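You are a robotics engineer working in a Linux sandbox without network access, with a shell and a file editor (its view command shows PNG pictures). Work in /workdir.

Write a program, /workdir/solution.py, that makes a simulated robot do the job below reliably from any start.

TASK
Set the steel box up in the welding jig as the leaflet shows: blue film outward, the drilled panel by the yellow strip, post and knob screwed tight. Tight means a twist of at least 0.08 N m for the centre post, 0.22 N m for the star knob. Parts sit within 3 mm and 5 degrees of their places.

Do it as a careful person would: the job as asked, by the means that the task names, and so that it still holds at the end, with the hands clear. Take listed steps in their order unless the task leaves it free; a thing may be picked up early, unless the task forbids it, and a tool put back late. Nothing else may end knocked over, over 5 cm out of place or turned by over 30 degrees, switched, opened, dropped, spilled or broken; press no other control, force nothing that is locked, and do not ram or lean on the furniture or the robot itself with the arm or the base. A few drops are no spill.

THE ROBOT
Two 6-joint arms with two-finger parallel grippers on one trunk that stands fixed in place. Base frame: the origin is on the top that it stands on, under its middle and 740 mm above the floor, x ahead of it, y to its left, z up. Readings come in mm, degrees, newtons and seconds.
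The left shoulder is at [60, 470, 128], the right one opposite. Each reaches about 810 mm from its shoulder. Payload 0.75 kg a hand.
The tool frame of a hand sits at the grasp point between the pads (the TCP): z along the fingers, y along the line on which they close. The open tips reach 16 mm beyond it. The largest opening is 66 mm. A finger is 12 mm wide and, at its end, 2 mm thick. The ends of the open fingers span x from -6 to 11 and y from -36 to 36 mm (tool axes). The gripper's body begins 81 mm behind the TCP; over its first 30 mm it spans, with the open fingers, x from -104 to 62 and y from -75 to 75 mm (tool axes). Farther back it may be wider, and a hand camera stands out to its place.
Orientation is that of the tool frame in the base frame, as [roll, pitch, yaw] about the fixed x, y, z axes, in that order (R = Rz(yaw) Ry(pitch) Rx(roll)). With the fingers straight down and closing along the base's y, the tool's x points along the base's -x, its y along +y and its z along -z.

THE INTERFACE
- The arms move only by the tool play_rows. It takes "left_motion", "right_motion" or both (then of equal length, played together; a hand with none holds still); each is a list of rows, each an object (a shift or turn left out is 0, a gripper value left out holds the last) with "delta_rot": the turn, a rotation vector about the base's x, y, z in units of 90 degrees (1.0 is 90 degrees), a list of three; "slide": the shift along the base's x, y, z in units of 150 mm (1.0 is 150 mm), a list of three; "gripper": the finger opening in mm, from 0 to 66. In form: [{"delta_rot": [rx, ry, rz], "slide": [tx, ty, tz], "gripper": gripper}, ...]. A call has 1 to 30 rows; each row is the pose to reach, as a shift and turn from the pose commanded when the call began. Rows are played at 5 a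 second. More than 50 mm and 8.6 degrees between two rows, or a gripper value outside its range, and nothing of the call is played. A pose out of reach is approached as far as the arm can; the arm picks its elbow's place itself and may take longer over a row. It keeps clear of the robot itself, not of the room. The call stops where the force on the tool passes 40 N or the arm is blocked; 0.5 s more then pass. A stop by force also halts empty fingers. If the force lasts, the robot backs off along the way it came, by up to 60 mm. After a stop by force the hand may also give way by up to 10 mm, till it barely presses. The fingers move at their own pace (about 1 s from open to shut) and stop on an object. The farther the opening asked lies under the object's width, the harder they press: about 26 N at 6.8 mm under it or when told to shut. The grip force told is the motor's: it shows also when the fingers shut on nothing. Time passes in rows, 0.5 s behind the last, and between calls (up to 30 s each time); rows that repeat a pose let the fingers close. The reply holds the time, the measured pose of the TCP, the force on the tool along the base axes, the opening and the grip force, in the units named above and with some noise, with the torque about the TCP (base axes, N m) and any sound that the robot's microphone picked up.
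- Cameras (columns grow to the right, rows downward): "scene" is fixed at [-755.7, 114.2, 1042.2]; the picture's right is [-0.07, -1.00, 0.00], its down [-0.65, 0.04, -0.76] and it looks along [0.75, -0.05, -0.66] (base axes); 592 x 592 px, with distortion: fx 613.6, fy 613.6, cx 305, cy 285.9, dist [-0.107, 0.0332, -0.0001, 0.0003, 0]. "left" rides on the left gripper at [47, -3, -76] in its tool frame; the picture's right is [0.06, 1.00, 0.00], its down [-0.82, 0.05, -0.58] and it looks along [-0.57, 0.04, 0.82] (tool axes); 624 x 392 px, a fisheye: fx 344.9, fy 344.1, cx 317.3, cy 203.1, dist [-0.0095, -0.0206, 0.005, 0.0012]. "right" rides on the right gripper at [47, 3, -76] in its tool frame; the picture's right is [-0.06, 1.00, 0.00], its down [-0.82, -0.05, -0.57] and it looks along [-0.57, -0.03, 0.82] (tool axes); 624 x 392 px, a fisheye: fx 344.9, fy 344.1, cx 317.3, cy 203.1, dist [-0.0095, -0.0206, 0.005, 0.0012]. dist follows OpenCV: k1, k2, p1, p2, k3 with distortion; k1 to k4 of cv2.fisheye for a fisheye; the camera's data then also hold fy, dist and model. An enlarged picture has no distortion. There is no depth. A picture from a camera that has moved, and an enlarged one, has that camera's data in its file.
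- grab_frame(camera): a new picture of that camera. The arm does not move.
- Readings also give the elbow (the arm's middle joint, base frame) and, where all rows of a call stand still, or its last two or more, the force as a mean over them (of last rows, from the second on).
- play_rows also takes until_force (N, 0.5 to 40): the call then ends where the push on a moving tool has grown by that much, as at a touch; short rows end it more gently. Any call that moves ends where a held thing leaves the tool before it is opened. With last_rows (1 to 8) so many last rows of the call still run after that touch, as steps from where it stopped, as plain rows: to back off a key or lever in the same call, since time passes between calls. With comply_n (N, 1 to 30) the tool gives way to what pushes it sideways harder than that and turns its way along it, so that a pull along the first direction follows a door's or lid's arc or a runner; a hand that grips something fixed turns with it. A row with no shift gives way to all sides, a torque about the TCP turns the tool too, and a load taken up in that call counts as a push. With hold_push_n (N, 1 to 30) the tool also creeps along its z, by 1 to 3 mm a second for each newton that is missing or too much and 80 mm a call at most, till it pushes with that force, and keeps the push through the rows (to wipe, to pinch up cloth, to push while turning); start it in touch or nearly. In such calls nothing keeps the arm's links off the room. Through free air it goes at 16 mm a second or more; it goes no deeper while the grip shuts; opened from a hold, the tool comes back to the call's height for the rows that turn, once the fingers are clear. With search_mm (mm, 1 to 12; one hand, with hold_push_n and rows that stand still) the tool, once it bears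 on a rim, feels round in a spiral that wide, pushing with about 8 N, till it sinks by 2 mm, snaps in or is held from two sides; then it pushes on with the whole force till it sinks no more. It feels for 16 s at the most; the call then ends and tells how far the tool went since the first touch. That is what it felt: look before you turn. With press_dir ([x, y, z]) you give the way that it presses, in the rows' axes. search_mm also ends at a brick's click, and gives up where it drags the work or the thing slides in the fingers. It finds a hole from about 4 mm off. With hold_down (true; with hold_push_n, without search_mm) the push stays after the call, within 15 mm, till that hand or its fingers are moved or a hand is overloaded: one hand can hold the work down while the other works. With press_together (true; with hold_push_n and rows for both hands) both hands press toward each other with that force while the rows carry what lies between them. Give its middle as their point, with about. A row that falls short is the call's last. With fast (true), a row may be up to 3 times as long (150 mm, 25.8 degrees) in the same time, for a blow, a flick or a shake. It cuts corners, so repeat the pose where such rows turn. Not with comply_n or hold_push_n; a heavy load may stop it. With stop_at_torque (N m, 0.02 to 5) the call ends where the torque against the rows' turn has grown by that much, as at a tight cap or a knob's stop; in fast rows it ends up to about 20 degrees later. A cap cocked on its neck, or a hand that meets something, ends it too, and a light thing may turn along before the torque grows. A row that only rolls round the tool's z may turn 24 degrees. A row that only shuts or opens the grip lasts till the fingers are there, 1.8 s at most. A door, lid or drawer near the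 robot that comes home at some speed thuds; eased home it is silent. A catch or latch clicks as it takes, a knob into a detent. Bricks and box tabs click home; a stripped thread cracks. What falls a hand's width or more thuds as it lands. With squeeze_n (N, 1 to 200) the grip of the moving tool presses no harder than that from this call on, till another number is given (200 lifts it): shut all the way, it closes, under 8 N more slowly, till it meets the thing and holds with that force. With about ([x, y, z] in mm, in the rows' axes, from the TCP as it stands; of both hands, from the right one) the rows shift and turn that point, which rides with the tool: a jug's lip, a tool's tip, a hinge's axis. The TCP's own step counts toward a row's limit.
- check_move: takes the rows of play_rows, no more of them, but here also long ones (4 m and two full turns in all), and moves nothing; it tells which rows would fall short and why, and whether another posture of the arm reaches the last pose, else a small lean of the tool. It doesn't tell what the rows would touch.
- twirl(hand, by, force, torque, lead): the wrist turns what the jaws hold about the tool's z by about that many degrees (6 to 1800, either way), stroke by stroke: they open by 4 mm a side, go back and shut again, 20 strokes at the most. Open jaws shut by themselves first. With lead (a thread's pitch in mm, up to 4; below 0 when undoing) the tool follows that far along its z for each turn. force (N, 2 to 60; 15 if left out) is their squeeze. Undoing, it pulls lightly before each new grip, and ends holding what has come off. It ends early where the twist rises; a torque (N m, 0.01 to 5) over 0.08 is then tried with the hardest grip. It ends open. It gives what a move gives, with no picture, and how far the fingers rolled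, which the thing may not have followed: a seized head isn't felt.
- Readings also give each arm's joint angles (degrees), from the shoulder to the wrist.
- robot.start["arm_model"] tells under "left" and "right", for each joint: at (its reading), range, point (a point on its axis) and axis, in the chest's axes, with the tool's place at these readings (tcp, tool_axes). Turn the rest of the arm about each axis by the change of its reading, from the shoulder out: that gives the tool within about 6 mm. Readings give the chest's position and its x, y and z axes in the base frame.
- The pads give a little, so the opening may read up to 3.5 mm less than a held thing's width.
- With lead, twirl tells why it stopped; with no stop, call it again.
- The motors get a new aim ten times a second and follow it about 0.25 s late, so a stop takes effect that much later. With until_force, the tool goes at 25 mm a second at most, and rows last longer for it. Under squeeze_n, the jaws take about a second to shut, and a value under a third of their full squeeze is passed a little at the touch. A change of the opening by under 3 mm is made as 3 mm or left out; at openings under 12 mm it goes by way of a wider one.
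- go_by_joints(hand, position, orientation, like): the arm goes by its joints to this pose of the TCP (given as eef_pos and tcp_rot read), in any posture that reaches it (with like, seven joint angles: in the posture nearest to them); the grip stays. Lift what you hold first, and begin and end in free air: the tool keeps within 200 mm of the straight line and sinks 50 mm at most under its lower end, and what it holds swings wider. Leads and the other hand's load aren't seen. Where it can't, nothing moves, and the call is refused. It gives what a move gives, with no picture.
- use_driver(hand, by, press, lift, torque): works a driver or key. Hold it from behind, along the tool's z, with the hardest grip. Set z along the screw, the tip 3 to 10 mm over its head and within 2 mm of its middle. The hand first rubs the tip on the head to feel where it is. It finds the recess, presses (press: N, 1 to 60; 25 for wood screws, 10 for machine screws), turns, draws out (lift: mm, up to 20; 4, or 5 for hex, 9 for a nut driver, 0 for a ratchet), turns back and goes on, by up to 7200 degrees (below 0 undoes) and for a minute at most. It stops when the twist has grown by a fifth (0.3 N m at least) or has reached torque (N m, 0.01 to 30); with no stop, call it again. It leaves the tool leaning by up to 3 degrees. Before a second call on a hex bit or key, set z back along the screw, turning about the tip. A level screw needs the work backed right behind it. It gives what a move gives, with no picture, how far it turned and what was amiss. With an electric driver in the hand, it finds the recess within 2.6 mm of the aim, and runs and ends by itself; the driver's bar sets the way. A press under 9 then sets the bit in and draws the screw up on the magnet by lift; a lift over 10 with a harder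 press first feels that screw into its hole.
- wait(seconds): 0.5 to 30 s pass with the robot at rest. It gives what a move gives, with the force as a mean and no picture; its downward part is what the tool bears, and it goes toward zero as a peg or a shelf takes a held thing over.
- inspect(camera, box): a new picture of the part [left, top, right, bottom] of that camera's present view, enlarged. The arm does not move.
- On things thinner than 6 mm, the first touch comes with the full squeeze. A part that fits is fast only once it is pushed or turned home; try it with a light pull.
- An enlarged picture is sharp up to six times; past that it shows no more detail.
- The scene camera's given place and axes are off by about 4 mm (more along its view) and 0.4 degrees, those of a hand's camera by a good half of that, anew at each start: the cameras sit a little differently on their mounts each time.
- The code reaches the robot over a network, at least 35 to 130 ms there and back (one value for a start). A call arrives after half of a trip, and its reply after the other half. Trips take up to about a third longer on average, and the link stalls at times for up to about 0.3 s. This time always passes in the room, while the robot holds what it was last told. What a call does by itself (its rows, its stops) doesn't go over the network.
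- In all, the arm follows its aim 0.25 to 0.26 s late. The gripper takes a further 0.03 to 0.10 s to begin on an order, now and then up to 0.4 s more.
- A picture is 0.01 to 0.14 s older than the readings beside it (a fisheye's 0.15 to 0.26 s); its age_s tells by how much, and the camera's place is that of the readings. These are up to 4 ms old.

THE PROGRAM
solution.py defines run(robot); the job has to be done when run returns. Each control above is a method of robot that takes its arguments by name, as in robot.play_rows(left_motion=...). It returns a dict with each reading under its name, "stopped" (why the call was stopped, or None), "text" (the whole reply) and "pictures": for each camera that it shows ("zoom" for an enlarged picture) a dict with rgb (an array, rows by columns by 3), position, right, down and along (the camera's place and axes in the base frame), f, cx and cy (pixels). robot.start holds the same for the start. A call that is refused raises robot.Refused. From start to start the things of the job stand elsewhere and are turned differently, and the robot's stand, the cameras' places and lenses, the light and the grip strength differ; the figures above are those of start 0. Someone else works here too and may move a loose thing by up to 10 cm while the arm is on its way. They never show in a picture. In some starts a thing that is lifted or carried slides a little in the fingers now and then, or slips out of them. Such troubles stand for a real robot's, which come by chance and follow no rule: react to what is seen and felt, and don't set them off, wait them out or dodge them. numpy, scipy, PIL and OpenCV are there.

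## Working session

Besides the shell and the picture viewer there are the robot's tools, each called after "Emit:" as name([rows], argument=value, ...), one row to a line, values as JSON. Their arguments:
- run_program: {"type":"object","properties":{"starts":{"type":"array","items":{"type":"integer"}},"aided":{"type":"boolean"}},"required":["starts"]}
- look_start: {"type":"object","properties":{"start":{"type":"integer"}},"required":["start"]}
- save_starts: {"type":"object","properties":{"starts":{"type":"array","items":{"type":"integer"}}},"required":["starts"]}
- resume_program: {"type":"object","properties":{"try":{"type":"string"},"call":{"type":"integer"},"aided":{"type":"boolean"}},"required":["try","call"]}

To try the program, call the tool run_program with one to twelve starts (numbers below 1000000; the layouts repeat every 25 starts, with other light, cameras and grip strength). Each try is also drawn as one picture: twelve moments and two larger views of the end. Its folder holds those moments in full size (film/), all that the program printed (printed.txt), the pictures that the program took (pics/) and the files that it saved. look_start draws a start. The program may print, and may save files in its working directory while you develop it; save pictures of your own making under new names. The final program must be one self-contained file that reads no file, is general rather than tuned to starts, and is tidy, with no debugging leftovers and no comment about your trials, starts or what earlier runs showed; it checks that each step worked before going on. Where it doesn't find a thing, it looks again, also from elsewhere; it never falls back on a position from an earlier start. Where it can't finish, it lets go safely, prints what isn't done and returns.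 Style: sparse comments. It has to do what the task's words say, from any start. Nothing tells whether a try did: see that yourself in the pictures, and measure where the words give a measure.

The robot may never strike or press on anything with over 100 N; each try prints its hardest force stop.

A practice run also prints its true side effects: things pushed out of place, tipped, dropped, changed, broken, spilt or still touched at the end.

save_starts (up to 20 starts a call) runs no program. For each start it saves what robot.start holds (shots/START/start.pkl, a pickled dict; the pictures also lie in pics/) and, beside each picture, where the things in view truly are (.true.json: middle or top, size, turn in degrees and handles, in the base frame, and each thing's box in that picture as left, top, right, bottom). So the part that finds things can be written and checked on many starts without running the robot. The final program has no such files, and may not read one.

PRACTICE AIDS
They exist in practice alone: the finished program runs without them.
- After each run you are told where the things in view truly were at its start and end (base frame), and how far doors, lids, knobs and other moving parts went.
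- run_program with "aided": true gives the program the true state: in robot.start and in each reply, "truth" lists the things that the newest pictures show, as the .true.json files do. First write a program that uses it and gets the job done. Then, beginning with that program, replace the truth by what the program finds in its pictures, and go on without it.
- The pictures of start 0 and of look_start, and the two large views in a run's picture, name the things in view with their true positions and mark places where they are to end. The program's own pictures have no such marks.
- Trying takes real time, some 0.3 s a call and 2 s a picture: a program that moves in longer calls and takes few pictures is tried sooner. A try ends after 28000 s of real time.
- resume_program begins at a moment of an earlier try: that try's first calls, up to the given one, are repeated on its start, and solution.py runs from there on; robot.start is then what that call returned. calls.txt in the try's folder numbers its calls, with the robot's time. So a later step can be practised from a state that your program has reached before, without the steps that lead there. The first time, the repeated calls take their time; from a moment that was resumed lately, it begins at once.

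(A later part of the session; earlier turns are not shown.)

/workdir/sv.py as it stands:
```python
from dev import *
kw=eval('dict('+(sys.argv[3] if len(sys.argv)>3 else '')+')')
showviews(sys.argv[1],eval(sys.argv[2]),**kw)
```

```bash
cd /workdir; cat src/h_find.py src/e_fit.py; cat dev.py | head -120
```

```text
COLOURS = {
    "yellow": lambda l, r, b: (l > 0.35) & (r < 0.03) & (b < -0.42),
    "red": lambda l, r, b: r > 0.5,
    "ochre": lambda l, r, b: (l > -0.5) & (l < 0.6) & (r > 0.01) & (r < 0.3) & (b < -0.32),
    "tan": lambda l, r, b: (l > 0.15) & (r > -0.04) & (r < 0.15) & (b < -0.08) & (b > -0.32),
    "blue": lambda l, r, b: (r < -0.25) & (b > 0.26),
    "white": lambda l, r, b: (l > 0.42) & (r < -0.07) & (b > 0.03),
    "black": lambda l, r, b: (l < 0.2) & (r < -0.06) & (r > -0.25) & (b > 0.05),
    "grey": lambda l, r, b: (r < -0.07) & (r > -0.22) & (b > 0.07),
}
LEVEL = (20, 20, 2, 0.3, 0.3, 10)
LOOSE = (10, 10, 10, 3, 3, 3)


def blobs(view, colour, level, least, others=()):
    """Patches of a colour that cover at least so many mm2, as their points on a level; largest first."""
    eye = view.T[:3, 3]
    mask = COLOURS[colour](*view.tint) & view.free
    P = view.on_plane(np.argwhere(mask)[:, ::-1], level)
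    mask[mask] = (np.abs(P).max(1) < 900) & ~screened(P, eye, others, 3)
    _, labels, stats, _ = cv2.connectedComponentsWithStats(mask.astype(np.uint8))
    found = []
    for k in np.flatnonzero(stats[1:, 4] >= 12) + 1:
        P = view.on_plane(np.argwhere(labels == k)[:, ::-1], level)
        area = float((np.linalg.norm(eye - P, axis=1) ** 3).sum() / (eye[2] - level) / view.f[0] ** 2)
        if area > least:
            found.append((area, P))
    return sorted(found, key=lambda f: -f[0])


def long_axis(P):
    return np.linalg.eigh(np.cov(P[:, :2].T))[1][:, 1]


def find_jig(view, jig):
    """The jig in a picture from afar, by its yellow strip."""
    tries = []
    for _, P in blobs(view, "yellow", FEET + PLATE, 300)[:3]:
        for flip in (0, 180):
            R = rz(heading(long_axis(P)) + flip)
            for along in (-60, 0, 60):
                T = pose(P.mean(0) + R @ vec(along, 96, -PLATE), R)
                tries += search(view, jig, T, 35, (-4, -2, 0, 2, 4))[:1]
    tries.sort(key=lambda t: -t[0])
    return best(refine([view], jig, T, (20, 20, 6, 0.4, 0.4, 5), (4, 3, 2)) for _, T in tries[:4])


def find_fingertips(view, opening):
    """How far the fingertips lie from where the camera's given place puts them."""
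    tips = make_fingertips(opening)
    view.free[:] = True
    fits = []
    for depth in (-6, -2, 2, 6):
        T = view.tool @ pose(Z * depth)
        _, start, end = best_shift(view, tips, T, view.f[0] / 10, blur=2.7)
        T = pose(swing(view, T, start, end)[:3, 3], T[:3, :3])
        fits.append(refine([view], tips, T, (5, 5, 5, 0.01, 0.01, 0.01), (6, 4, 3, 2)))
    return best(fits)


def find_leaflet(views, leaflet, centre):
    """The leaflet's stand, as a white slope above the table that faces the work."""
    x, s = (a.ravel() for a in np.meshgrid(np.linspace(-200, 200, 9), (0.04, 0.3, 0.6, 0.95)))
    face = np.stack([x, 150 * s - 97, 260 * s + 2], 1)
    beside = np.vstack([face[:9] * (1, 1, 0) - Y * 15, face[[0, 8, 9, 17]] * (1.15, 1, 1)])
    maps = []
    for view in views:
        l, r, b = view.tint
        white = np.where(view.free, ((l > 0.3) & (r < -0.05) & (b > 0.02)) - 0.5, 0).astype(np.float32)
        white[[0, -1]] = white[:, [0, -1]] = 0
        maps.append(cv2.GaussianBlur(white, (0, 0), 2))

    def scores(tries):
        c, s = np.cos(np.radians(tries[:, 2:])), np.sin(np.radians(tries[:, 2:]))
        x, y, z = np.vstack([face, beside]).T
        P = np.stack([tries[:, :1] + c * x - s * y, tries[:, 1:2] + s * x + c * y, 0 * c + z], -1)
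        white = sum(sample(m, view.project(P)) for m, view in zip(maps, views))
        return white[:, :len(face)].mean(1) - white[:, len(face):].mean(1) + 0.5 * white[:, :9].mean(1)

    tries = np.array([(*(centre + rz(a) @ X * r)[:2], a - 90 + turn) for r in range(220, 520, 20)
                      for a in range(-180, 180, 4) for turn in range(-30, 31, 10)])
    for size in (12, 6, 3):
        top = tries[np.argsort(-scores(tries))[:6]]
        steps = np.stack(np.meshgrid(*[np.arange(-2, 3)] * 3), -1).reshape(-1, 3) * (size, size, size / 4)
        tries = (top[:, None] + steps).reshape(-1, 3)
    x, y, yaw = tries[scores(tries).argmax()]
    return refine(views, leaflet, pose((x, y, 0), rz(yaw)), (10, 10, 1, 0.2, 0.2, 3), (6, 4, 3))


def shown(view, thing, T, others):
    """The pixels of a thing's skin that nothing else hides, and their share of the whole."""
    P = apply(T, thing.skin)
    uv = view.project(P)
    keep = view.inside(uv, 2) & ((P - view.T[:3, 3]) @ view.T[:3, 2] > 5)
    uv = uv[keep].round().astype(int)
    uv = uv[view.free[uv[:, 1], uv[:, 0]] & ~screened(P[keep], view.T[:3, 3], others, -1)]
    return uv, len(uv) / len(P)


def coloured(view, thing, T, others):
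    """How much of a thing's place in the picture has its colour."""
    centre = apply(T, thing.middle)
    uv, _ = shown(view, thing, pose(centre, 0.85 * np.eye(3)) @ pose(-centre) @ T, others)
    return float(COLOURS[thing.colour](*view.tint[:, uv[:, 1], uv[:, 0]]).mean()) if len(uv) else 0.0


def polish(view, thing, T, others, sigma=None):
    """Fit a thing that lies about as supposed."""
    scale = view.f[0] / norm(T[:3, 3] - view.T[:3, 3])
    reaches = (12, 8, 5, 3, 2) if scale > 2.5 else (6, 4, 3, 2) if scale > 1.2 else (3, 3, 2)
    sigma = sigma or (8, 8, 1.5 if thing.radius > 30 or scale > 1.9 else 0.12, 0.3, 0.3, 9)
    return refine([view], thing.shape, T, sigma, reaches, others, pose(apply(T, thing.middle)))


def to_ground(view, thing, T, levels):
    """The shift along the line of sight that puts a thing on the nearest level."""
    ray, low = apply(T, thing.middle) - view.T[:3, 3], thing.lowest(T)
    return ray * min((level - low for level in levels), key=abs) / min(ray[2], -1)


def grounded(view, thing, fit, levels):
    """One picture tells the distance of a small thing badly; what it lies on tells it better."""
    shift = to_ground(view, thing, fit.T, levels)
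    if thing.radius < 30:
        fit.score -= fit.count * min(0.5, (shift[2] / 20) ** 2)
        fit.T = shifted(fit.T, 0.75 * shift * (abs(shift[2]) < 10))
    return fit


def polish_propped(view, thing, T, others, levels):
    """Fit a thing that may be tilted."""
    fit = resting = polish(view, thing, T, others, (8, 8, 5, 9, 9, 9))
    for _ in range(2):
        T = shifted(resting.T, to_ground(view, thing, resting.T, levels))
        resting = polish(view, thing, T, others, (8, 8, 0.2, 4, 4, 4))
    fit = resting if resting.score > fit.score - 0.12 * fit.count else fit
    # A slight tilt of a small thing is more often a trick of the picture, the more so where its side is dark.
    if thing.radius < 30 and abs(thing.askew(fit.T)) < (24 if thing.colour == "black" else 12):
        righting = rot(unit(np.cross(fit.T[:3, 2], Z)) * thing.askew(fit.T))
        fit = polish(view, thing, turned(fit.T, righting, apply(fit.T, thing.middle)), others)
    return grounded(view, thing, fit, levels)


def fit_at(view, thing, spot, reach, levels, others):
    """The best fit of a thing that lies in any of its ways near the line of sight to a spot."""
    eye = view.T[:3, 3]
    fits = []
    for R, period in thing.rests:
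        tries = []
        for level in levels:
            height = apply(thing.lying(R, spot, level), thing.middle)[2]
            centre = eye + (spot - eye) * (height - eye[2]) / (spot[2] - eye[2])
            yaws = np.arange(0, period, min(12, 280 / thing.radius))
            tries += search(view, thing.shape, thing.lying(R, centre, level), reach, yaws, others, centre)[:2]
        fits += [grounded(view, thing, polish(view, thing, T, others), levels) for _, T in tries]
        if best(fits).share > 0.88 and len(fits) <= 2 * len(levels) and thing.radius > 30:
            break
    large = thing.radius * view.f[0] / norm(spot - eye) > 25

    def try_propped(starts):
        fit = best(fits)
        for T in starts:
            propped = polish_propped(view, thing, T, others, levels)
            if propped.score > fit.score + 0.15 * fit.count and (thing.radius > 30 or propped.share > fit.share + 0.06):
                fits.append(propped)

    if isinstance(thing, Part) and 0.3 < best(fits).share < (0.88 if large else 0.6):
        tilts = [0 * Z] + [rz(a) @ X * 330 / thing.radius for a in range(0, 360, 60)]
        try_propped([shifted(turned(start.T, rot(tilt), apply(start.T, thing.middle)), unit(eye - spot) * 4)
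                     for start in sorted(fits, key=lambda f: -f.score)[:2] for tilt in tilts])
    if isinstance(thing, Part) and large and thing.radius < 70 and 0.3 < best(fits).share < 0.8:
        try_propped(tumbled(view, thing, apply(best(fits).T, thing.middle), max(levels), others))
    return best(fits)


def tumbled(view, thing, spot, level, others):
    """The likeliest poses of a part that may have fallen any way up."""
    eye, tries = view.T[:3, 3], []
    for tilt in range(0, 181, 20):
        for spin in np.arange(0, thing.period, 20 / max(0.01, math.sin(math.radians(tilt)))):
            R = rot(X * tilt) @ rz(spin)
            height = apply(thing.lying(R, spot, level), thing.middle)[2]
            centre = eye + (spot - eye) * (height - eye[2]) / (spot[2] - eye[2])
            tries += search(view, thing.shape, thing.lying(R, centre, level), 12, range(0, 360, 15), others, centre)[:1]
    return [T for _, T in sorted(tries, key=lambda t: -t[0])[:12]]


def find_things(views, thing, world, count=1):
    """Poses of things of one kind, from patches of their colour that nothing known explains."""
    others = world.screens(thing)
    masks = world.screens(thing, world.board)
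    size = np.prod(np.sort(np.ptp(thing.skin, axis=0))[1:])
    patches = []
    tops = [0.0] + [top for _, top in world.tops(thing)] * (thing.last is not None)
    for view, top in itertools.product(views, tops):
        for area, P in blobs(view, thing.colour, top + thing.middle[2], 0.15 * size, masks):
            spot = P.mean(0)
            T = thing.lying(thing.rests[0][0], spot, top)
            if area < 3.5 * size and spot[0] > -170 and norm(spot[:2] - world.arm.shoulder[:2]) < 880 and top in [0] + world.levels(spot, thing):
                whole = shown(view, thing, T, others)[1] * min(1.0, area / size + 0.4)
                patches.append((whole ** 3 / norm(spot - view.T[:3, 3]), view, spot))
    found, tried = [], []
    twins = [t.centre for t in world.known(thing) if t.name == thing.name]
    for _, view, spot in sorted(patches, key=lambda p: -p[0])[:12 * count]:
        taken = [apply(f.T, thing.middle) for f in found if f.share > 0.8]
        if sum(norm(spot - s) < 25 for s in tried) < 2 and all(norm((spot - s)[:2]) > thing.radius for s in taken):
            tried.append(spot)
            fit = fit_at(view, thing, spot, 0.3 * thing.radius, world.levels(spot, thing), others)
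            fit.share *= min(1.0, 0.4 + shown(view, thing, fit.T, others)[1])
            new = all(norm(apply(fit.T, thing.middle) - centre) > 0.5 * thing.radius for centre in twins)
            if new and fit.share > 0.55 and coloured(view, thing, fit.T, others) > 0.4:
                found.append(fit)
            if sum(f.share > 0.8 for f in found) == count:
                break
    poses = []
    for fit in sorted(found, key=lambda f: -f.share):
        if all(norm(apply(fit.T, thing.middle) - apply(T, thing.middle)) > thing.radius for T in poses):
            poses.append(fit.T)
    return poses[:count]


def clearest(views, thing, T, others, count):
    """The pictures that show a thing best."""
    ranks = [shown(v, thing, T, others)[1] ** 3 / norm(apply(T, thing.middle) - v.T[:3, 3]) for v in views]
    return [views[k] for k in np.argsort(ranks)[::-1][:count] if ranks[k] > 1e-4]


def find_on_peg(views, post, world):
    others, options = world.screens(post), []
    for side in (-75, 75):
        T = pose(apply(world.board.T, (side, 0, 12)))
        fits = [polish(view, post, U, others) for view in clearest(views, post, T, others, 3)
                for _, U in search(view, post.shape, T, 6, others=others)]
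        options += [(np.mean([f.share for f in fits]), best(fits))] if fits else []
    fit = max(options, key=lambda o: o[0], default=(0, best([])))[1]
    return fit.T if fit.share > 0.55 else None


def levelled(T, height=0.0):
    return pose((*T[:2, 3], height), rz(heading(T[:3, 0])))


def find_rack(views, world):
    """The rack, by the blue panels that stand in it."""
    others = world.screens(world.rack, *world.panels)
    row = make_rack()
    for x in RACK_SLOTS:
        row.boxes.append((vec(x - 1, -50, 10), vec(x + 1, 50, 80)))
        for side in (1, -1):
            for z, face in ((80, Z), (72.5, X * side)):
                row.line((x + side, -42, z), (x + side, 42, z), face)
    patches, fits = [], []
    for view in views:
        found = [P for area, P in blobs(view, "blue", 50, 500, others)
                 if area < 40000 and norm(P.mean(0) - world.arm.shoulder) < 700]
        groups = [np.vstack([Q for Q in found if norm(Q.mean(0) - P.mean(0)) < 170]) for P in found]
        patches += [(view, max(groups, key=len))] if groups else []
    for view, P in sorted(patches, key=lambda p: -len(p[1]))[:3]:
        for _, T in search(view, row, pose(P.mean(0) * (1, 1, 0)), 50, range(0, 180, 4), others)[:2]:
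            fits += [refine([view], row, T @ pose(X * step), (8, 8, 0.1, 0.02, 0.02, 4), (4, 3, 2), others)
                     for step in (-46, 0, 46)]
    return levelled(best(fits).T) if best(fits).share > 0.5 else None


def sort_panels(views, panels, world):
    """Which panel stands in which slot of the rack, and which way its film faces."""
    slots = [world.rack.T @ slot for slot in world.free_slots()]
    scores = np.zeros((len(slots), len(panels), 2))
    for i, slot in enumerate(slots):
        others = world.screens(*panels) + [(world.short[0].shape, T) for T in slots if T is not slot]
        for view in clearest(views, world.plain, slot, others, 5):
            for j, k in np.ndindex(len(panels), 2):
                T = slot @ pose(R=rz(180 * k))
                fit = refine([view], panels[j].shape, T, (2, 2, 1, 0.3, 0.3, 0.5), (3, 2), others)
                facing = unit(view.T[:3, 3] - T[:3, 3]) @ T[:3, 1]
                scores[i, j, k] += max(fit.score, -100) + 600 * facing * (coloured(view, panels[j], T, others) - 0.2)
    for i, j in zip(*linear_sum_assignment(-scores.max(2))):
        if scores[i, j].max() > 100:
            panels[j].T, panels[j].base = slots[i] @ pose(R=rz(180 * scores[i, j].argmax())), world.rack


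def sample(image, uv):
    flat = uv.reshape(-1, 2).astype(np.float32)
    pad = -len(flat) % 1024
    grid = np.vstack([flat, np.zeros((pad, 2), np.float32)]).reshape(-1, 1024, 2)
    out = cv2.remap(image, grid, None, cv2.INTER_LINEAR, borderMode=cv2.BORDER_REPLICATE)
    return out.reshape((-1,) + image.shape[2:])[:len(flat)].reshape(uv.shape[:-1] + image.shape[2:])


def screened(P, eye, others, grow):
    hidden = np.zeros(len(P), bool)
    for shape, T in others:
        hidden |= shape.hides(apply(inv(T), P), apply(inv(T), eye), grow)
    return hidden


class Group:
    """Shapes that keep their poses to one another."""

    round = False

    def __init__(self, members):
        self.members = members

    def seen_from(self, eye):
        points, directions = [], []
        for k, (shape, T) in enumerate(self.members):
            P, D = shape.seen_from(apply(inv(T), eye))
            P = apply(T, P)
            keep = ~screened(P, eye, self.members[:k] + self.members[k + 1:], 0.5)
            points.append(P[keep])
            directions.append(D[keep] @ T[:3, :3].T)
        return np.vstack(points), np.vstack(directions)


def outline(view, shape, T, others=()):
    """Edge points of a shape that the picture can show: model points, pixels and their normals."""
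    eye = view.T[:3, 3]
    P, D = shape.seen_from(apply(inv(T), eye))
    W = apply(T, P)
    uv = view.project(W)
    along = view.project(apply(T, P + 0.2 * D)) - uv
    keep = view.inside(uv, 3) & ((W - eye) @ view.T[:3, 2] > 5)
    keep &= np.linalg.norm(along, axis=1) > 0.04 * view.f[0] / np.linalg.norm(W - eye, axis=1)
    keep[keep] = view.past_fingers(W[keep], uv[keep])
    keep[keep] = ~screened(W[keep], eye, [*others, *view.screens], 1.2)
    along = unit(along[keep])
    return P[keep], uv[keep], np.stack([-along[:, 1], along[:, 0]], 1)


def edge_offsets(view, uv, normals, reach):
    """Up to three edges across each point: offsets in pixels and strengths."""
    t = np.arange(-reach - 1.5, reach + 1.51, 0.5)
    along = np.stack([normals[:, 1], -normals[:, 0]], 1)
    grid = uv[:, None] + t[None, :, None] * normals[:, None]
    profile = sum(sample(view.lab, grid + k * along[:, None]) for k in (-1.2, 0, 1.2)) / 3
    g = np.linalg.norm(profile[:, 4:] - profile[:, :-4], axis=2) / 2
    a, b, c = g[:, :-2], g[:, 1:-1], g[:, 2:]
    peak = np.where((b > a) & (b >= c) & (b > 0.3 * g.max(1, keepdims=True)), b, 0)
    where = t[3:-3] + 0.25 * (a - c) / np.minimum(a - 2 * b + c, -1e-6)
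    best = np.argsort(-peak, 1)[:, :3]
    return np.take_along_axis(where, best, 1), np.take_along_axis(peak, best, 1)


def nudged(T, x):
    return T @ pose(x[:3], rot(x[3:]))


def deviation(T, ref):
    D = inv(ref) @ T
    return np.concatenate([D[:3, 3], rotvec(D[:3, :3])])


class Fit:
    def __init__(self, T, share=0.0, count=0, info=None):
        self.T, self.share, self.count = T, share, count
        self.info = np.zeros((6, 6)) if info is None else info
        self.score = count * (2 - 1 / share) if share else -1e6


def refine(views, shape, T, sigma, reaches=(6, 3, 2), others=(), frame=None, prior=None):
    """Fit a shape's edges to pictures; sigma is how far it may stray, in mm and degrees of a frame on it."""
    prior = T if prior is None else prior
    F = np.eye(4) if frame is None else inv(prior) @ frame
    A = np.kron(np.eye(2), F[:3, :3].T)
    A[:3, 3:] = F[:3, :3].T @ np.radians(np.cross(np.eye(3), F[:3, 3])).T
    stiff = A.T @ np.diag(1 / np.square(np.array(sigma, float))) @ A
    stiff[5, 5] += 1e4 * shape.round
    fit = Fit(T)
    for reach in reaches:
        found = []
        for view in views:
            P, uv, normals = outline(view, shape, T, others)
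            if len(P):
                found.append((view, P, uv, normals) + edge_offsets(view, uv, normals, reach))
        if sum(len(f[1]) for f in found) < 8:
            return Fit(T)
        for width in (1.0, 0.7, 0.5, 0.4):
            width = max(1.1, width * reach)
            info, pull, good, total = np.zeros((6, 6)), np.zeros(6), 0, 0
            for view, P, uv, normals, offsets, strength in found:
                now = view.project(apply(T, P))
                slope = np.stack([((view.project(apply(T, P + 0.05 * e)) - now) * normals).sum(1) / 0.05
                                  for e in np.eye(3)], 1)
                J = np.hstack([slope, np.cross(P, slope) * np.pi / 180])
                miss = offsets - ((now - uv) * normals).sum(1)[:, None]
                trust = np.clip((strength - view.grain) / (3 * view.grain), 0, 1)
                weight = trust * np.maximum(1 - (miss / (1.5 * width)) ** 2, 0) ** 2
                pick = np.arange(len(P)), weight.argmax(1)
                w, miss = weight[pick], miss[pick]
                info += J.T @ (J * w[:, None])
                pull += J.T @ (w * miss)
                near = max(1.1, 0.3 * view.f[0] / norm(T[:3, 3] - view.T[:3, 3]))
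                good += int(((w > 0.1) & (np.abs(miss) < near)).sum())
                total += len(P)
            T = nudged(T, np.linalg.solve(info + stiff, pull - stiff @ deviation(T, prior)))
            fit = Fit(T, good / total, good, info)
    return fit


def edge_scores(view, uv, normals, blur):
    """How well the picture's edges run along the given ones; the last but one axis is averaged."""
    t = sample(view.tensor(blur), uv)
    nx, ny = normals[..., 0], normals[..., 1]
    return (t[..., 0] * (nx * nx - ny * ny) + t[..., 1] * 2 * nx * ny).mean(-1)


def best_shift(view, shape, T, reach, others=(), blur=1.5):
    """The shift in the picture at which the shape's edges match best: (score, from, to)."""
    _, uv, normals = outline(view, shape, T, others)
    if len(uv) < 8:
        return -1.0, view.c, view.c
    thin = slice(None, None, 1 + len(uv) // 250)
    steps = np.arange(-reach, reach + 0.1, blur)
    shifts = np.stack(np.meshgrid(steps, steps), -1).reshape(-1, 2)
    scores = edge_scores(view, uv[thin] + shifts[:, None], normals[thin], blur)
    k = int(scores.argmax())
    return float(scores[k]), uv.mean(0), uv.mean(0) + shifts[k]


def search(view, shape, T, reach, yaws=(0,), others=(), about=None):
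    """For each turn about the vertical, the best level shift within reach: (score, pose), best first."""
    scale = view.f[0] / norm(T[:3, 3] - view.T[:3, 3])
    blur = min((1.2, 1.8, 2.7, 4, 6), key=lambda b: abs(b - reach * scale / 14))
    steps = np.arange(-reach, reach + 0.01, blur / scale)
    shifts = np.stack(np.meshgrid(steps, steps), -1).reshape(-1, 2)
    found = []
    for yaw in yaws:
        U = turned(T, rz(yaw), about)
        P, uv, normals = outline(view, shape, U, others)
        if len(P) >= 12:
            thin = slice(None, None, 1 + len(P) // 200)
            W = apply(U, P[thin])
            slope = np.stack([view.project(W + e) - uv[thin] for e in (X, Y)])
            scores = edge_scores(view, uv[thin] + np.tensordot(shifts, slope, 1), normals[thin], blur)
            k = int(scores.argmax())
            found.append((float(scores[k]), shifted(U, vec(*shifts[k], 0))))
    return sorted(found, key=lambda f: -f[0])


def swing(view, T, start, end):
    """The pose turned about the camera, so that one pixel goes to another."""
    a, b = view.rays(np.array([start, end])) @ view.T[:3, :3].T
    return turned(T, between(a, b), view.T[:3, 3])


def best(fits):
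    return max(fits, key=lambda f: f.score, default=Fit(np.eye(4)))
import glob,json,pickle,sys,os
from PIL import Image
for _f in sorted(glob.glob('/workdir/src/[a-y]_*.py')): exec(compile(open(_f).read(),_f,'exec'))
np.set_printoptions(precision=2,suppress=True,linewidth=200)
def loadpic(f):
    d=json.load(open(f.replace('.png','.json'))); d['rgb']=np.array(Image.open(f).convert('RGB')); return d
def save(f,im): Image.fromarray(im).save(f)
def draw(view,items,scale=1,others=()):
    im=cv2.resize(view.rgb,None,fx=scale,fy=scale,interpolation=cv2.INTER_CUBIC)
    cs,_=cv2.findContours((~view.free).astype(np.uint8),cv2.RETR_LIST,cv2.CHAIN_APPROX_SIMPLE)
    cv2.drawContours(im,[(c*scale).astype(np.int32) for c in cs],-1,(0,120,255),1)
    for it in items:
        sh,T=it[:2]; col=it[2] if len(it)>2 else (0,255,0)
        _,uv,n=outline(view,sh,T,others)
        for u in uv:
            x,y=np.round((u+0.5)*scale-0.5).astype(int); im[max(y,0):y+1+(scale>1),max(x,0):x+1+(scale>1)]=col
    return im
def grid(ims,cols,f):
    h=max(i.shape[0] for i in ims);w=max(i.shape[1] for i in ims); rows=(len(ims)+cols-1)//cols
    W=np.zeros((h*rows,w*cols,3),np.uint8)
    for k,i in enumerate(ims): W[h*(k//cols):h*(k//cols)+i.shape[0],w*(k%cols):w*(k%cols)+i.shape[1]]=i
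    save(f,W)
def bundle(build,p,obs,free,iters=4,reach=2.5,sigma=(20,20,20,5,5,5),damp=2.0):
    p=dict(p)
    for it in range(iters):
        sh=build(p); alt=[build({**p,k:p[k]+1e-3}) for k in free]
        H=np.eye(len(free))*damp; g=np.zeros(len(free)); shares=[]
        for o in obs:
            v,T=o[:2]; oth=o[2] if len(o)>2 else ()
            f=refine([v],sh,T,sigma,(3,2),oth); T=o[1]=f.T; shares.append(f.share)
            P,uv,n=outline(v,sh,T,oth)
            if len(P)<10: continue
            off,st=edge_offsets(v,uv,n,reach)
            w=np.clip((st-v.grain)/(3*v.grain),0,1)*np.maximum(1-(off/(reach*1.1))**2,0)**2; k=w.argmax(1); i=np.arange(len(P)); w=w[i,k]; off=off[i,k]
            sl=np.stack([((v.project(apply(T,P+0.05*e))-uv)*n).sum(1)/0.05 for e in np.eye(3)],1); Jp=np.hstack([sl,np.cross(P,sl)*np.pi/180])
            cols=[]
            for a in alt:
                P2,uv2,_=outline(v,a,T,oth)
                if len(P2)!=len(P) or np.abs(P2-P).max()>0.05:
                    j=((P[:,None]-P2[None])**2).sum(2).argmin(1); ok=np.abs(P2[j]-P).max(1)<0.05
                    cols.append(((uv2[j]-uv)*n).sum(1)/1e-3*ok)
                else: cols.append(((uv2-uv)*n).sum(1)/1e-3)
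            Jk=np.stack(cols,1); A=Jp.T@(Jp*w[:,None])+np.diag(1/np.square(sigma)); B=Jp.T@(Jk*w[:,None]); Ai=np.linalg.inv(A)
            H+=Jk.T@(Jk*w[:,None])-B.T@Ai@B; g+=Jk.T@(w*off)-B.T@Ai@(Jp.T@(w*off))
        d=np.linalg.solve(H,g)
        for k,x in zip(free,d): p[k]+=x
        print(it,round(np.mean(shares),3),{k:round(float(p[k]),2) for k in free})
    return p
def qof(r,side='left'):
    j=r[side+'_joint angles']; g=-1 if side=='left' else 1
    return vec(g*j[0],j[1]+CRANK,j[3]-CRANK,g*j[4],j[5],g*j[6])
def mkview(e):
    T=e['T']; v=View(dict(rgb=cv2.imdecode(e['rgb'],1),position=T[:3,3],right=T[:3,0],down=T[:3,1],along=T[:3,2],f=e['f'][0],fy=e['f'][1],cx=e['c'][0],cy=e['c'][1],dist=e['dist'],model='fisheye' if e['fisheye'] else ''))
    v.q,v.tool,v.given,v.opening,v.tag,v.t,v.e=e['q'],e['tool'],e['given'],e['opening'],e['tag'],e['t'],e; v.mask_fingers(v.tool,v.opening+1.2*(e['load']>0)); return v
def loadlog(d): return pickle.load(open(f'/workdir/runs/{d}/log.pkl','rb'))
def views(L,tag=""): return [mkview(e) for e in L['log'] if e['kind']=='view' and e['tag'].startswith(tag)]
def recal(L,vs):
    m=Calibration(vec(60,470,128)); m.x=L['x']; m.mount=L['mount']
    for v in vs:
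        v.tool=m.tool(v.q,v.e['load']); v.T=v.tool@m.camera(v.given); v.mask_fingers(v.tool,v.opening)
    return vs
def over(view,items,size=400,others=(),box=None):
    x0,y0,w,h=box or (0,0,view.w,view.h); k=size/w
    im=cv2.resize(np.ascontiguousarray(view.rgb[y0:y0+h,x0:x0+w]),None,fx=k,fy=k,interpolation=cv2.INTER_AREA if k<1 else cv2.INTER_CUBIC)
    for it in items:
        _,uv,n=outline(view,it[0],it[1],others)
        for u in uv: cv2.circle(im,tuple(int(a) for a in ((u-(x0,y0)+.5)*k-.5)*8),5,it[2] if len(it)>2 else (0,255,0),-1,cv2.LINE_AA,3)
    return im

def recal(L,vs):
    if 'newx' not in L:
        m=Calibration(vec(60,470,128)); m.mount=L['mount']; m.origin=shifted(L['jig'],Z*(FEET-L['jig'][2,3])); m.x=L['x'].copy(); m.x[30:]=0
        if L['jig'][2,3]<1:
            jig=make_jig()
            for v in views(L,'calib')[3:]+views(L,'survey'):
                f=refine([v],jig,L['jig'],LOOSE,(8,6,4,3,2))
                if f.share>.68 and f.count>150: m.learn(v.q,0,v,f)
        L['newx']=m
    m=L['newx']
    for v in vs:
        v.tool=m.tool(v.q,v.e['load']); v.T=v.tool@m.camera(v.given); v.mask_fingers(v.tool,v.opening)
    return vs

def say(*a,**k): pass
def keep(*a,**k): pass
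import types
def world_at(L,e,key='after'):
    w=World(types.SimpleNamespace(shoulder=vec(60,470,128)))
    for t,T in zip([w.jig,w.leaflet,w.rack,w.board]+w.parts,e.get(key) or e['before']): t.T=T
    return w
def getview(L,n):
    e=[e for e in L['log'] if e['kind']=='view'][n]
    if e['tool'] is not None: return mkview(e)
    T=e['T']; v=View(dict(rgb=cv2.imdecode(e['rgb'],1),position=T[:3,3],right=T[:3,0],down=T[:3,1],along=T[:3,2],f=e['f'][0],fy=e['f'][1],cx=e['c'][0],cy=e['c'][1],dist=e['dist'])); v.e=e; return v
def showviews(d,ns,size=624,cols=2,plain=False,box=None):
    L=loadlog(d); ims=[]
    for n in ns:
        v=getview(L,n); w=world_at(L,v.e); bx=box or (0,0,v.w,v.h); k=size/bx[2]
        im=over(v,[],size,box=bx)
        if not plain:
          for t in w.known(w.trunk):
            _,uv,_=outline(v,t.shape,t.T,w.screens(t))
            for u in uv[::2]: cv2.circle(im,tuple(int(a) for a in ((u-bx[:2]+.5)*k-.5)*8),4,(0,255,0) if isinstance(t,Part) else (255,0,255),-1,cv2.LINE_AA,3)
        cv2.putText(im,str(n),(4,16),0,.55,(255,255,0),2); ims.append(im)
    grid(ims,cols,'/tmp/a.png')
TAG=['']
def goodbad(v,shape,T,size,box,others=()):
    im=over(v,[],size,box=box); k=size/box[2]
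    P,uv,n=outline(v,shape,T,others); off,st=edge_offsets(v,uv,n,2)
    near=max(1.1,0.3*v.f[0]/norm(T[:3,3]-v.T[:3,3]))
    ok=((np.abs(off)<near)&(st>v.grain*1.5)).any(1)
    for u,g in zip(uv,ok): cv2.circle(im,tuple(int(a) for a in ((u-box[:2]+.5)*k-.5)*8),12,(0,255,0) if g else (0,200,255),-1,cv2.LINE_AA,3)
    return im
def heldview(d,n):
    L=loadlog(d); v=getview(L,n); w=world_at(L,v.e); return v,w,w.parts[v.e['held']]
```

```bash
cd /workdir; python3 sv.py 035_start44 "[34,35,36,37,39,43]" "size=620,cols=2"; cat t46.py; cat src/d_parts.py | sed -n 1,138p; cat src/d_things.py
```

```text
from dev import *
import sys
def rerun(run,ns,name,chain=True):
    L=loadlog(run); T=None
    for n in ns:
        v=getview(L,n); w=world_at(L,v.e,'before'); part=getattr(w,name)
        if T is not None and chain: part.T=T
        s=Scout.__new__(Scout); s.world=w; s.held=None; s.take_stock=lambda v:None
        ok=s.review(v,part); T=part.T
        print(n,ok,None if T is None else (part.centre,round(angle(T[:3,2],Z),1),round(heading(T[:3,0])%60)))
if __name__=='__main__':
    rerun('029_start5',list(range(123,135))+[161,162],'knob')


FEET, PLATE = 4.0, 12.0
TIPS, PAD = 16.0, 2.2
PINS = vec(97.0, 72.0)
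RACK_SLOTS = (-69, -23, 23, 69)


def rectangle(x, y, centre=(0, 0)):
    return np.array([(-x, -y), (x, -y), (x, y), (-x, y)]) + centre


def make_jig():
    s = Shape(3.0)
    s.box((-128.85, -103.7, 0), (128.85, 103.7, PLATE), foot=False)
    s.loop(rectangle(110.35, 7.25, (0, -96.15)), PLATE + 0.2)
    s.step = 1.8
    for a, b in ((1, 1), (1, -1), (-1, 1), (-1, -1)):
        s.rod(a * 119, b * 94, 4.85, PLATE, PLATE + 3.7)
        for x, y in ((a * 16, b * PINS[1]), (a * PINS[0], b * 16)):
            s.rod(x, y, 4, PLATE, PLATE + 12.5, (True, False))
            s.circle((x, y, PLATE + 15.85), 2.55)
        foot = rectangle(6.8, 6.8, (a * 82.5, b * 57.45))
        s.prism(foot, PLATE, PLATE + 12, ends=(True, False))
        s.boxes.append((vec(*foot[0], PLATE), vec(*foot[2], PLATE + 14)))
        s.loop(rectangle(5.1, 5.1, (a * 83.5, b * 58.45)), PLATE + 17.95)
    s.circle((0, 0, PLATE + 11), 3)
    return s


def make_hand(opening):
    s = Shape()
    y = opening / 2
    s.boxes += [(vec(-8, -y - 8, -5), vec(12, y + 8, 16)), (vec(-22, -y - 27, -73), vec(26, y + 27, -5)),
                (vec(-30, -78, -105), vec(30, 78, -73)), (vec(-104, -25, -135), vec(63, 25, -75)),
                (vec(-40, -40, -240), vec(40, 40, -105))]
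    return s


def make_fingertips(opening):
    s = Shape()
    for k in (1, -1):
        y = k * opening / 2
        for s.step, a, b in ((0.7, (6.7, y, 16), (-2.4, y, 16)), (0.15, (7.2, y + k * 0.25, 16), (7.2, y + k, 16)),
                             (1.5, (-3.45, y + k * 0.15, 14.2), (-9.5, y + k * 1.8, -5.6))):
            s.line(a, b, -Z)
    return s


def make_block():
    s = Shape(2.0)
    s.prism([(-20.5, 0), (20.5, 0), (20.5, 10), (-2.5, 10), (-2.5, 28), (-8.35, 28), (-10.15, 24.5), (-10.15, 5),
             (-12.85, 5), (-12.85, 24.5), (-14.65, 28), (-20.5, 28)], -28, 28, (Y, Z, X))
    s.boxes += [(vec(-28, y0, 0), vec(28, y1, z)) for y0, y1, z in (
        (-20.5, 20.5, 5), (-10.1, 20.5, 10), (-20.5, -14.65, 28), (-8.35, -2.5, 28), (-15, -12.9, 24), (-10.1, -8, 24))]
    for x in (-16, 16):
        s.circle((x, 9.55, 10), 4.5)
        s.circle((x, 9.55, 0), 4.5, -Z)
    return s


def make_post():
    s = Shape(2.0, True)
    s.rod(0, 0, 8, 0.5, 70.7, (True, False))
    s.rod(0, 0, 3.92, 72.5, 115.5, (False, False))
    s.step = 0.8
    s.circle((0, 0, 72.5), 6.4)
    s.circle((0, 0, 115.5), 3.92, Z, 1)
    s.circle((0, 0, 116.8), 2.93)
    return s


def make_disc(outer, mouth, height):
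    s = Shape(1.2, True)
    s.rod(0, 0, outer, 0.65, height - 0.65, (False, False))
    for level, face in ((0, -Z), (height, Z)):
        s.circle(Z * level - 0.3 * face, outer - 0.3, face, 1)
        s.circle(Z * level, mouth, face)
    return s


def make_knob():
    s = Shape(1.2)
    radii = 18.1 + 1.9 * np.cos(np.radians(np.arange(0, 360, 4)) * 6)
    s.prism(radial(radii - 0.3), 11.5, 23.7)
    s.walls.append((radial(radii), 12.3, 23))
    s.rod(0, 0, 9.55, 0, 11.2, (True, False))
    s.circle((0, 0, 0), 5.8, -Z)
    s.drums += [(0, 0, 15.8, 11.5, 23.7)] + [(x, y, 4.3, 11.5, 23.7) for x, y in radial(np.full(6, 15.3))]
    return s


def make_cover():
    s = Shape(2.5)
    s.box((-77.2, -55.5, 8), (77.2, 55.5, 9.9))
    for side in (-1, 1):
        s.line((-77, side * 55.5, 0), (77, side * 55.5, 0), Y * side)
        s.boxes.append((vec(-77, side * 54.5 - 1, 0), vec(77, side * 54.5 + 1, 8)))
    s.step = 1.0
    s.rod(0, 0, 11.85, 9.9, 29.9)
    s.circle((0, 0, 30.2), 6.1)
    return s


def make_panel(half, drilled=False):
    """The blue film faces +y."""
    s = Shape(2.5)
    s.box((-half, -1, 0), (half, 1, 70))
    s.loop(rectangle(27.5, half - 7.7, (35, 0)), 1, (Z, X, Y))
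    for x in (-45, 45) * drilled:
        for side in (-1, 1):
            s.circle((x, side, 35), 10, Y * side)
    return s


def make_rack():
    s = Shape(3.0)
    s.box((-90, -40, 0), (90, 40, 10))
    for x in RACK_SLOTS:
        for rib in (x - 6.5, x + 6.5):
            s.box((rib - 4.3, -40, 10), (rib + 4.3, 40, 28), foot=False)
    return s


def make_board():
    s = Shape(3.0)
    s.box((-100, -32, 0), (100, 32, 12))
    return s


def make_leaflet():
    """A sheet that leans back on its stand; the print faces -y."""
    s = Shape(8.0)
    face = pose((0, -22, 132), rot(X * 60))
    s.loop(rectangle(210, 150) + (0, face[:3, 1] @ face[:3, 3]), face[:3, 2] @ face[:3, 3], face[:3, :3].T)
    s.slabs += [(face @ pose(-2 * Z), vec(210, 151, 2)), (pose((0, 70, 130)), vec(210, 26, 130))]
    s.boxes.append((vec(-210, -92, 0), vec(210, 96, 4)))
    return s


ANY_WAY = range(0, 360, 15)
UPRIGHT, ON_SIDE, ON_END, OVERTURNED = np.eye(3), rot(X * 90), rot(Y * 90), rot(X * 180)


class Thing:
    """Rests are the ways a thing can lie, the handiest first, each with the turn after which it looks the same again."""

    def __init__(self, name, shape, colour=None, rests=((UPRIGHT, 180),), T=None):
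        self.name, self.shape, self.colour, self.rests, self.T = name, shape, colour, rests, T
        self.base, self.last, self.relaid = None, None, False
        self.skin = shape.skin(6.0)
        self.middle = (self.skin.min(0) + self.skin.max(0)) / 2
        self.radius = float(np.linalg.norm(self.skin - self.middle, axis=1).max())

    @property
    def centre(self):
        return apply(self.T, self.middle)

    def askew(self, T):
        """By how much its axis leans more than in the nearest rest."""
        return min((angle(T[:3, 2], Z) - angle(R[:, 2], Z) for R, _ in self.rests), key=abs)

    def lowest(self, T):
        return float(apply(T, self.skin)[:, 2].min())

    def lying(self, R, place, level=0.0):
        """The pose with these axes in which the thing touches a level, with its middle over a place."""
        return pose((*(place[:2] - (R @ self.middle)[:2]), level - (self.skin @ R[2]).min()), R)


Grip = collections.namedtuple("Grip", "G width play cost")


class Handle:
    """Two faces to pinch, with the tips so deep past their middle. The cost says how much less sure than others the hold is."""

    def __init__(self, middle, across, width, depth, cost=0.0, flips=(1,), play=2.5):
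        self.middle, self.across, self.depth, self.flips = vec(*middle), across, depth, flips
        self.width, self.cost, self.play = width, cost, play

    def grips(self, step):
        """Holds from all directions square to the closing line; G is the tool's pose in the part's frame."""
        turns = Rotation.from_rotvec(np.outer(np.arange(0, 360, step), self.across), degrees=True).as_matrix()
        for flip in self.flips:
            for R in turns @ np.stack([np.cross(flip * self.across, Z), flip * self.across, Z], 1):
                yield Grip(pose(self.middle - R @ (PAD, 0, TIPS - self.depth), R), self.width, self.play, self.cost)


class Part(Thing):
    def __init__(self, name, shape, colour, mass, handles, rests, period=360):
        super().__init__(name, shape, colour, rests)
        self.mass, self.handles, self.period = mass, handles, period

    def spins(self, step=15):
        """The turns about its axis that leave it the same."""
        return np.array([pose(R=rz(a)) for a in range(0, 360, max(step, self.period))])

    @property
    def rest(self):
        """The number of the rest that is most like its pose."""
        return int(np.argmin([min(angle((self.T @ S)[2, :3], R[2]) for S in self.spins()) for R, _ in self.rests]))

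    def grips(self, manner):
        return [grip for handle in self.handles if handle.cost < manner.worst for grip in handle.grips(manner.step)]


def new_post():
    handles = [Handle((0, 0, 56), Y, 16, 9), Handle((0, 0, 50), Y, 16, 3.5, 1)]
    return Part("centre post", make_post(), "grey", 0.13, handles, [(UPRIGHT, 1), (ON_END, 360)], 1)


def new_disc(name, colour, mass, outer, mouth, height):
    handles = [Handle((0, 0, height / 2 + 1 + rise), Y, 2 * outer, 4, 0.3 * rise) for rise in range(4)]
    handles += [Handle((0, 0, height - rise), Y, 2 * outer, 3, 3) for rise in (1, 2.5)]
    return Part(name, make_disc(outer, mouth, height), colour, mass, handles, [(UPRIGHT, 1)], 1)


def new_block():
    both = (1, -1)
    handles = [Handle((0, -11.5, 19.5), Y, 18, 6, 0, both), Handle((0, -11.5, 22), Y, 18, 6, 0.5, both),
               Handle((0, -6, 12), X, 56, 7, 1.5, both), Handle((0, -11.5, 17), X, 56, 7, 1.5, both),
               Handle((0, -8, 6), X, 56, 4, 1.9, both), Handle((0, 0, 5), Y, 41, 3, 1.9, both)]
    # Near an end, or askew so that the block turns as the fingers shut.
    handles += [Handle((x, -11.5, 22), rz(skew) @ Y, 18, 6, 2 + abs(x) / 15 + abs(skew) / 8, both, 2.5 + abs(skew) / 2)
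                for x in (0, -15, 15) for skew in (0, -12, 12, -24, 24)]
    rests = [UPRIGHT, ON_SIDE, ON_END, ON_END.T, OVERTURNED, rot(X * -142)]
    return Part("slotted block", make_block(), "red", 0.09, handles, [(R, 360) for R in rests])


def new_panel(name, half, drilled=False):
    handles = [Handle((x, 0, 63), Y, 2, 8, abs(x) / 20, (1, -1)) for x in (0, -20, 20)]
    return Part(name, make_panel(half, drilled), "blue", half * 0.0022, handles, [(ON_SIDE, 180)])


def new_cover():
    handles = [Handle((0, 0, 19.5 + rise), rz(a) @ Y, 24, 7, cost) for a in ANY_WAY for rise, cost in ((0, 0), (3, 0.5), (5, 2))]
    return Part("cover", make_cover(), "grey", 0.36, handles, [(UPRIGHT, 180)], 180)


def new_knob():
    handles = [Handle((0, 0, 17.5), X, 40, 6), Handle((0, 0, 17.5), Y, 33.5, 6, 1), Handle((0, 0, 15.5), X, 40, 3, 1)]
    rests = [(UPRIGHT, 60), (rot(X * 55.5), 360), (ON_SIDE, 360), (OVERTURNED, 60)]
    return Part("star knob", make_knob(), "black", 0.04, handles, rests, 60)
```

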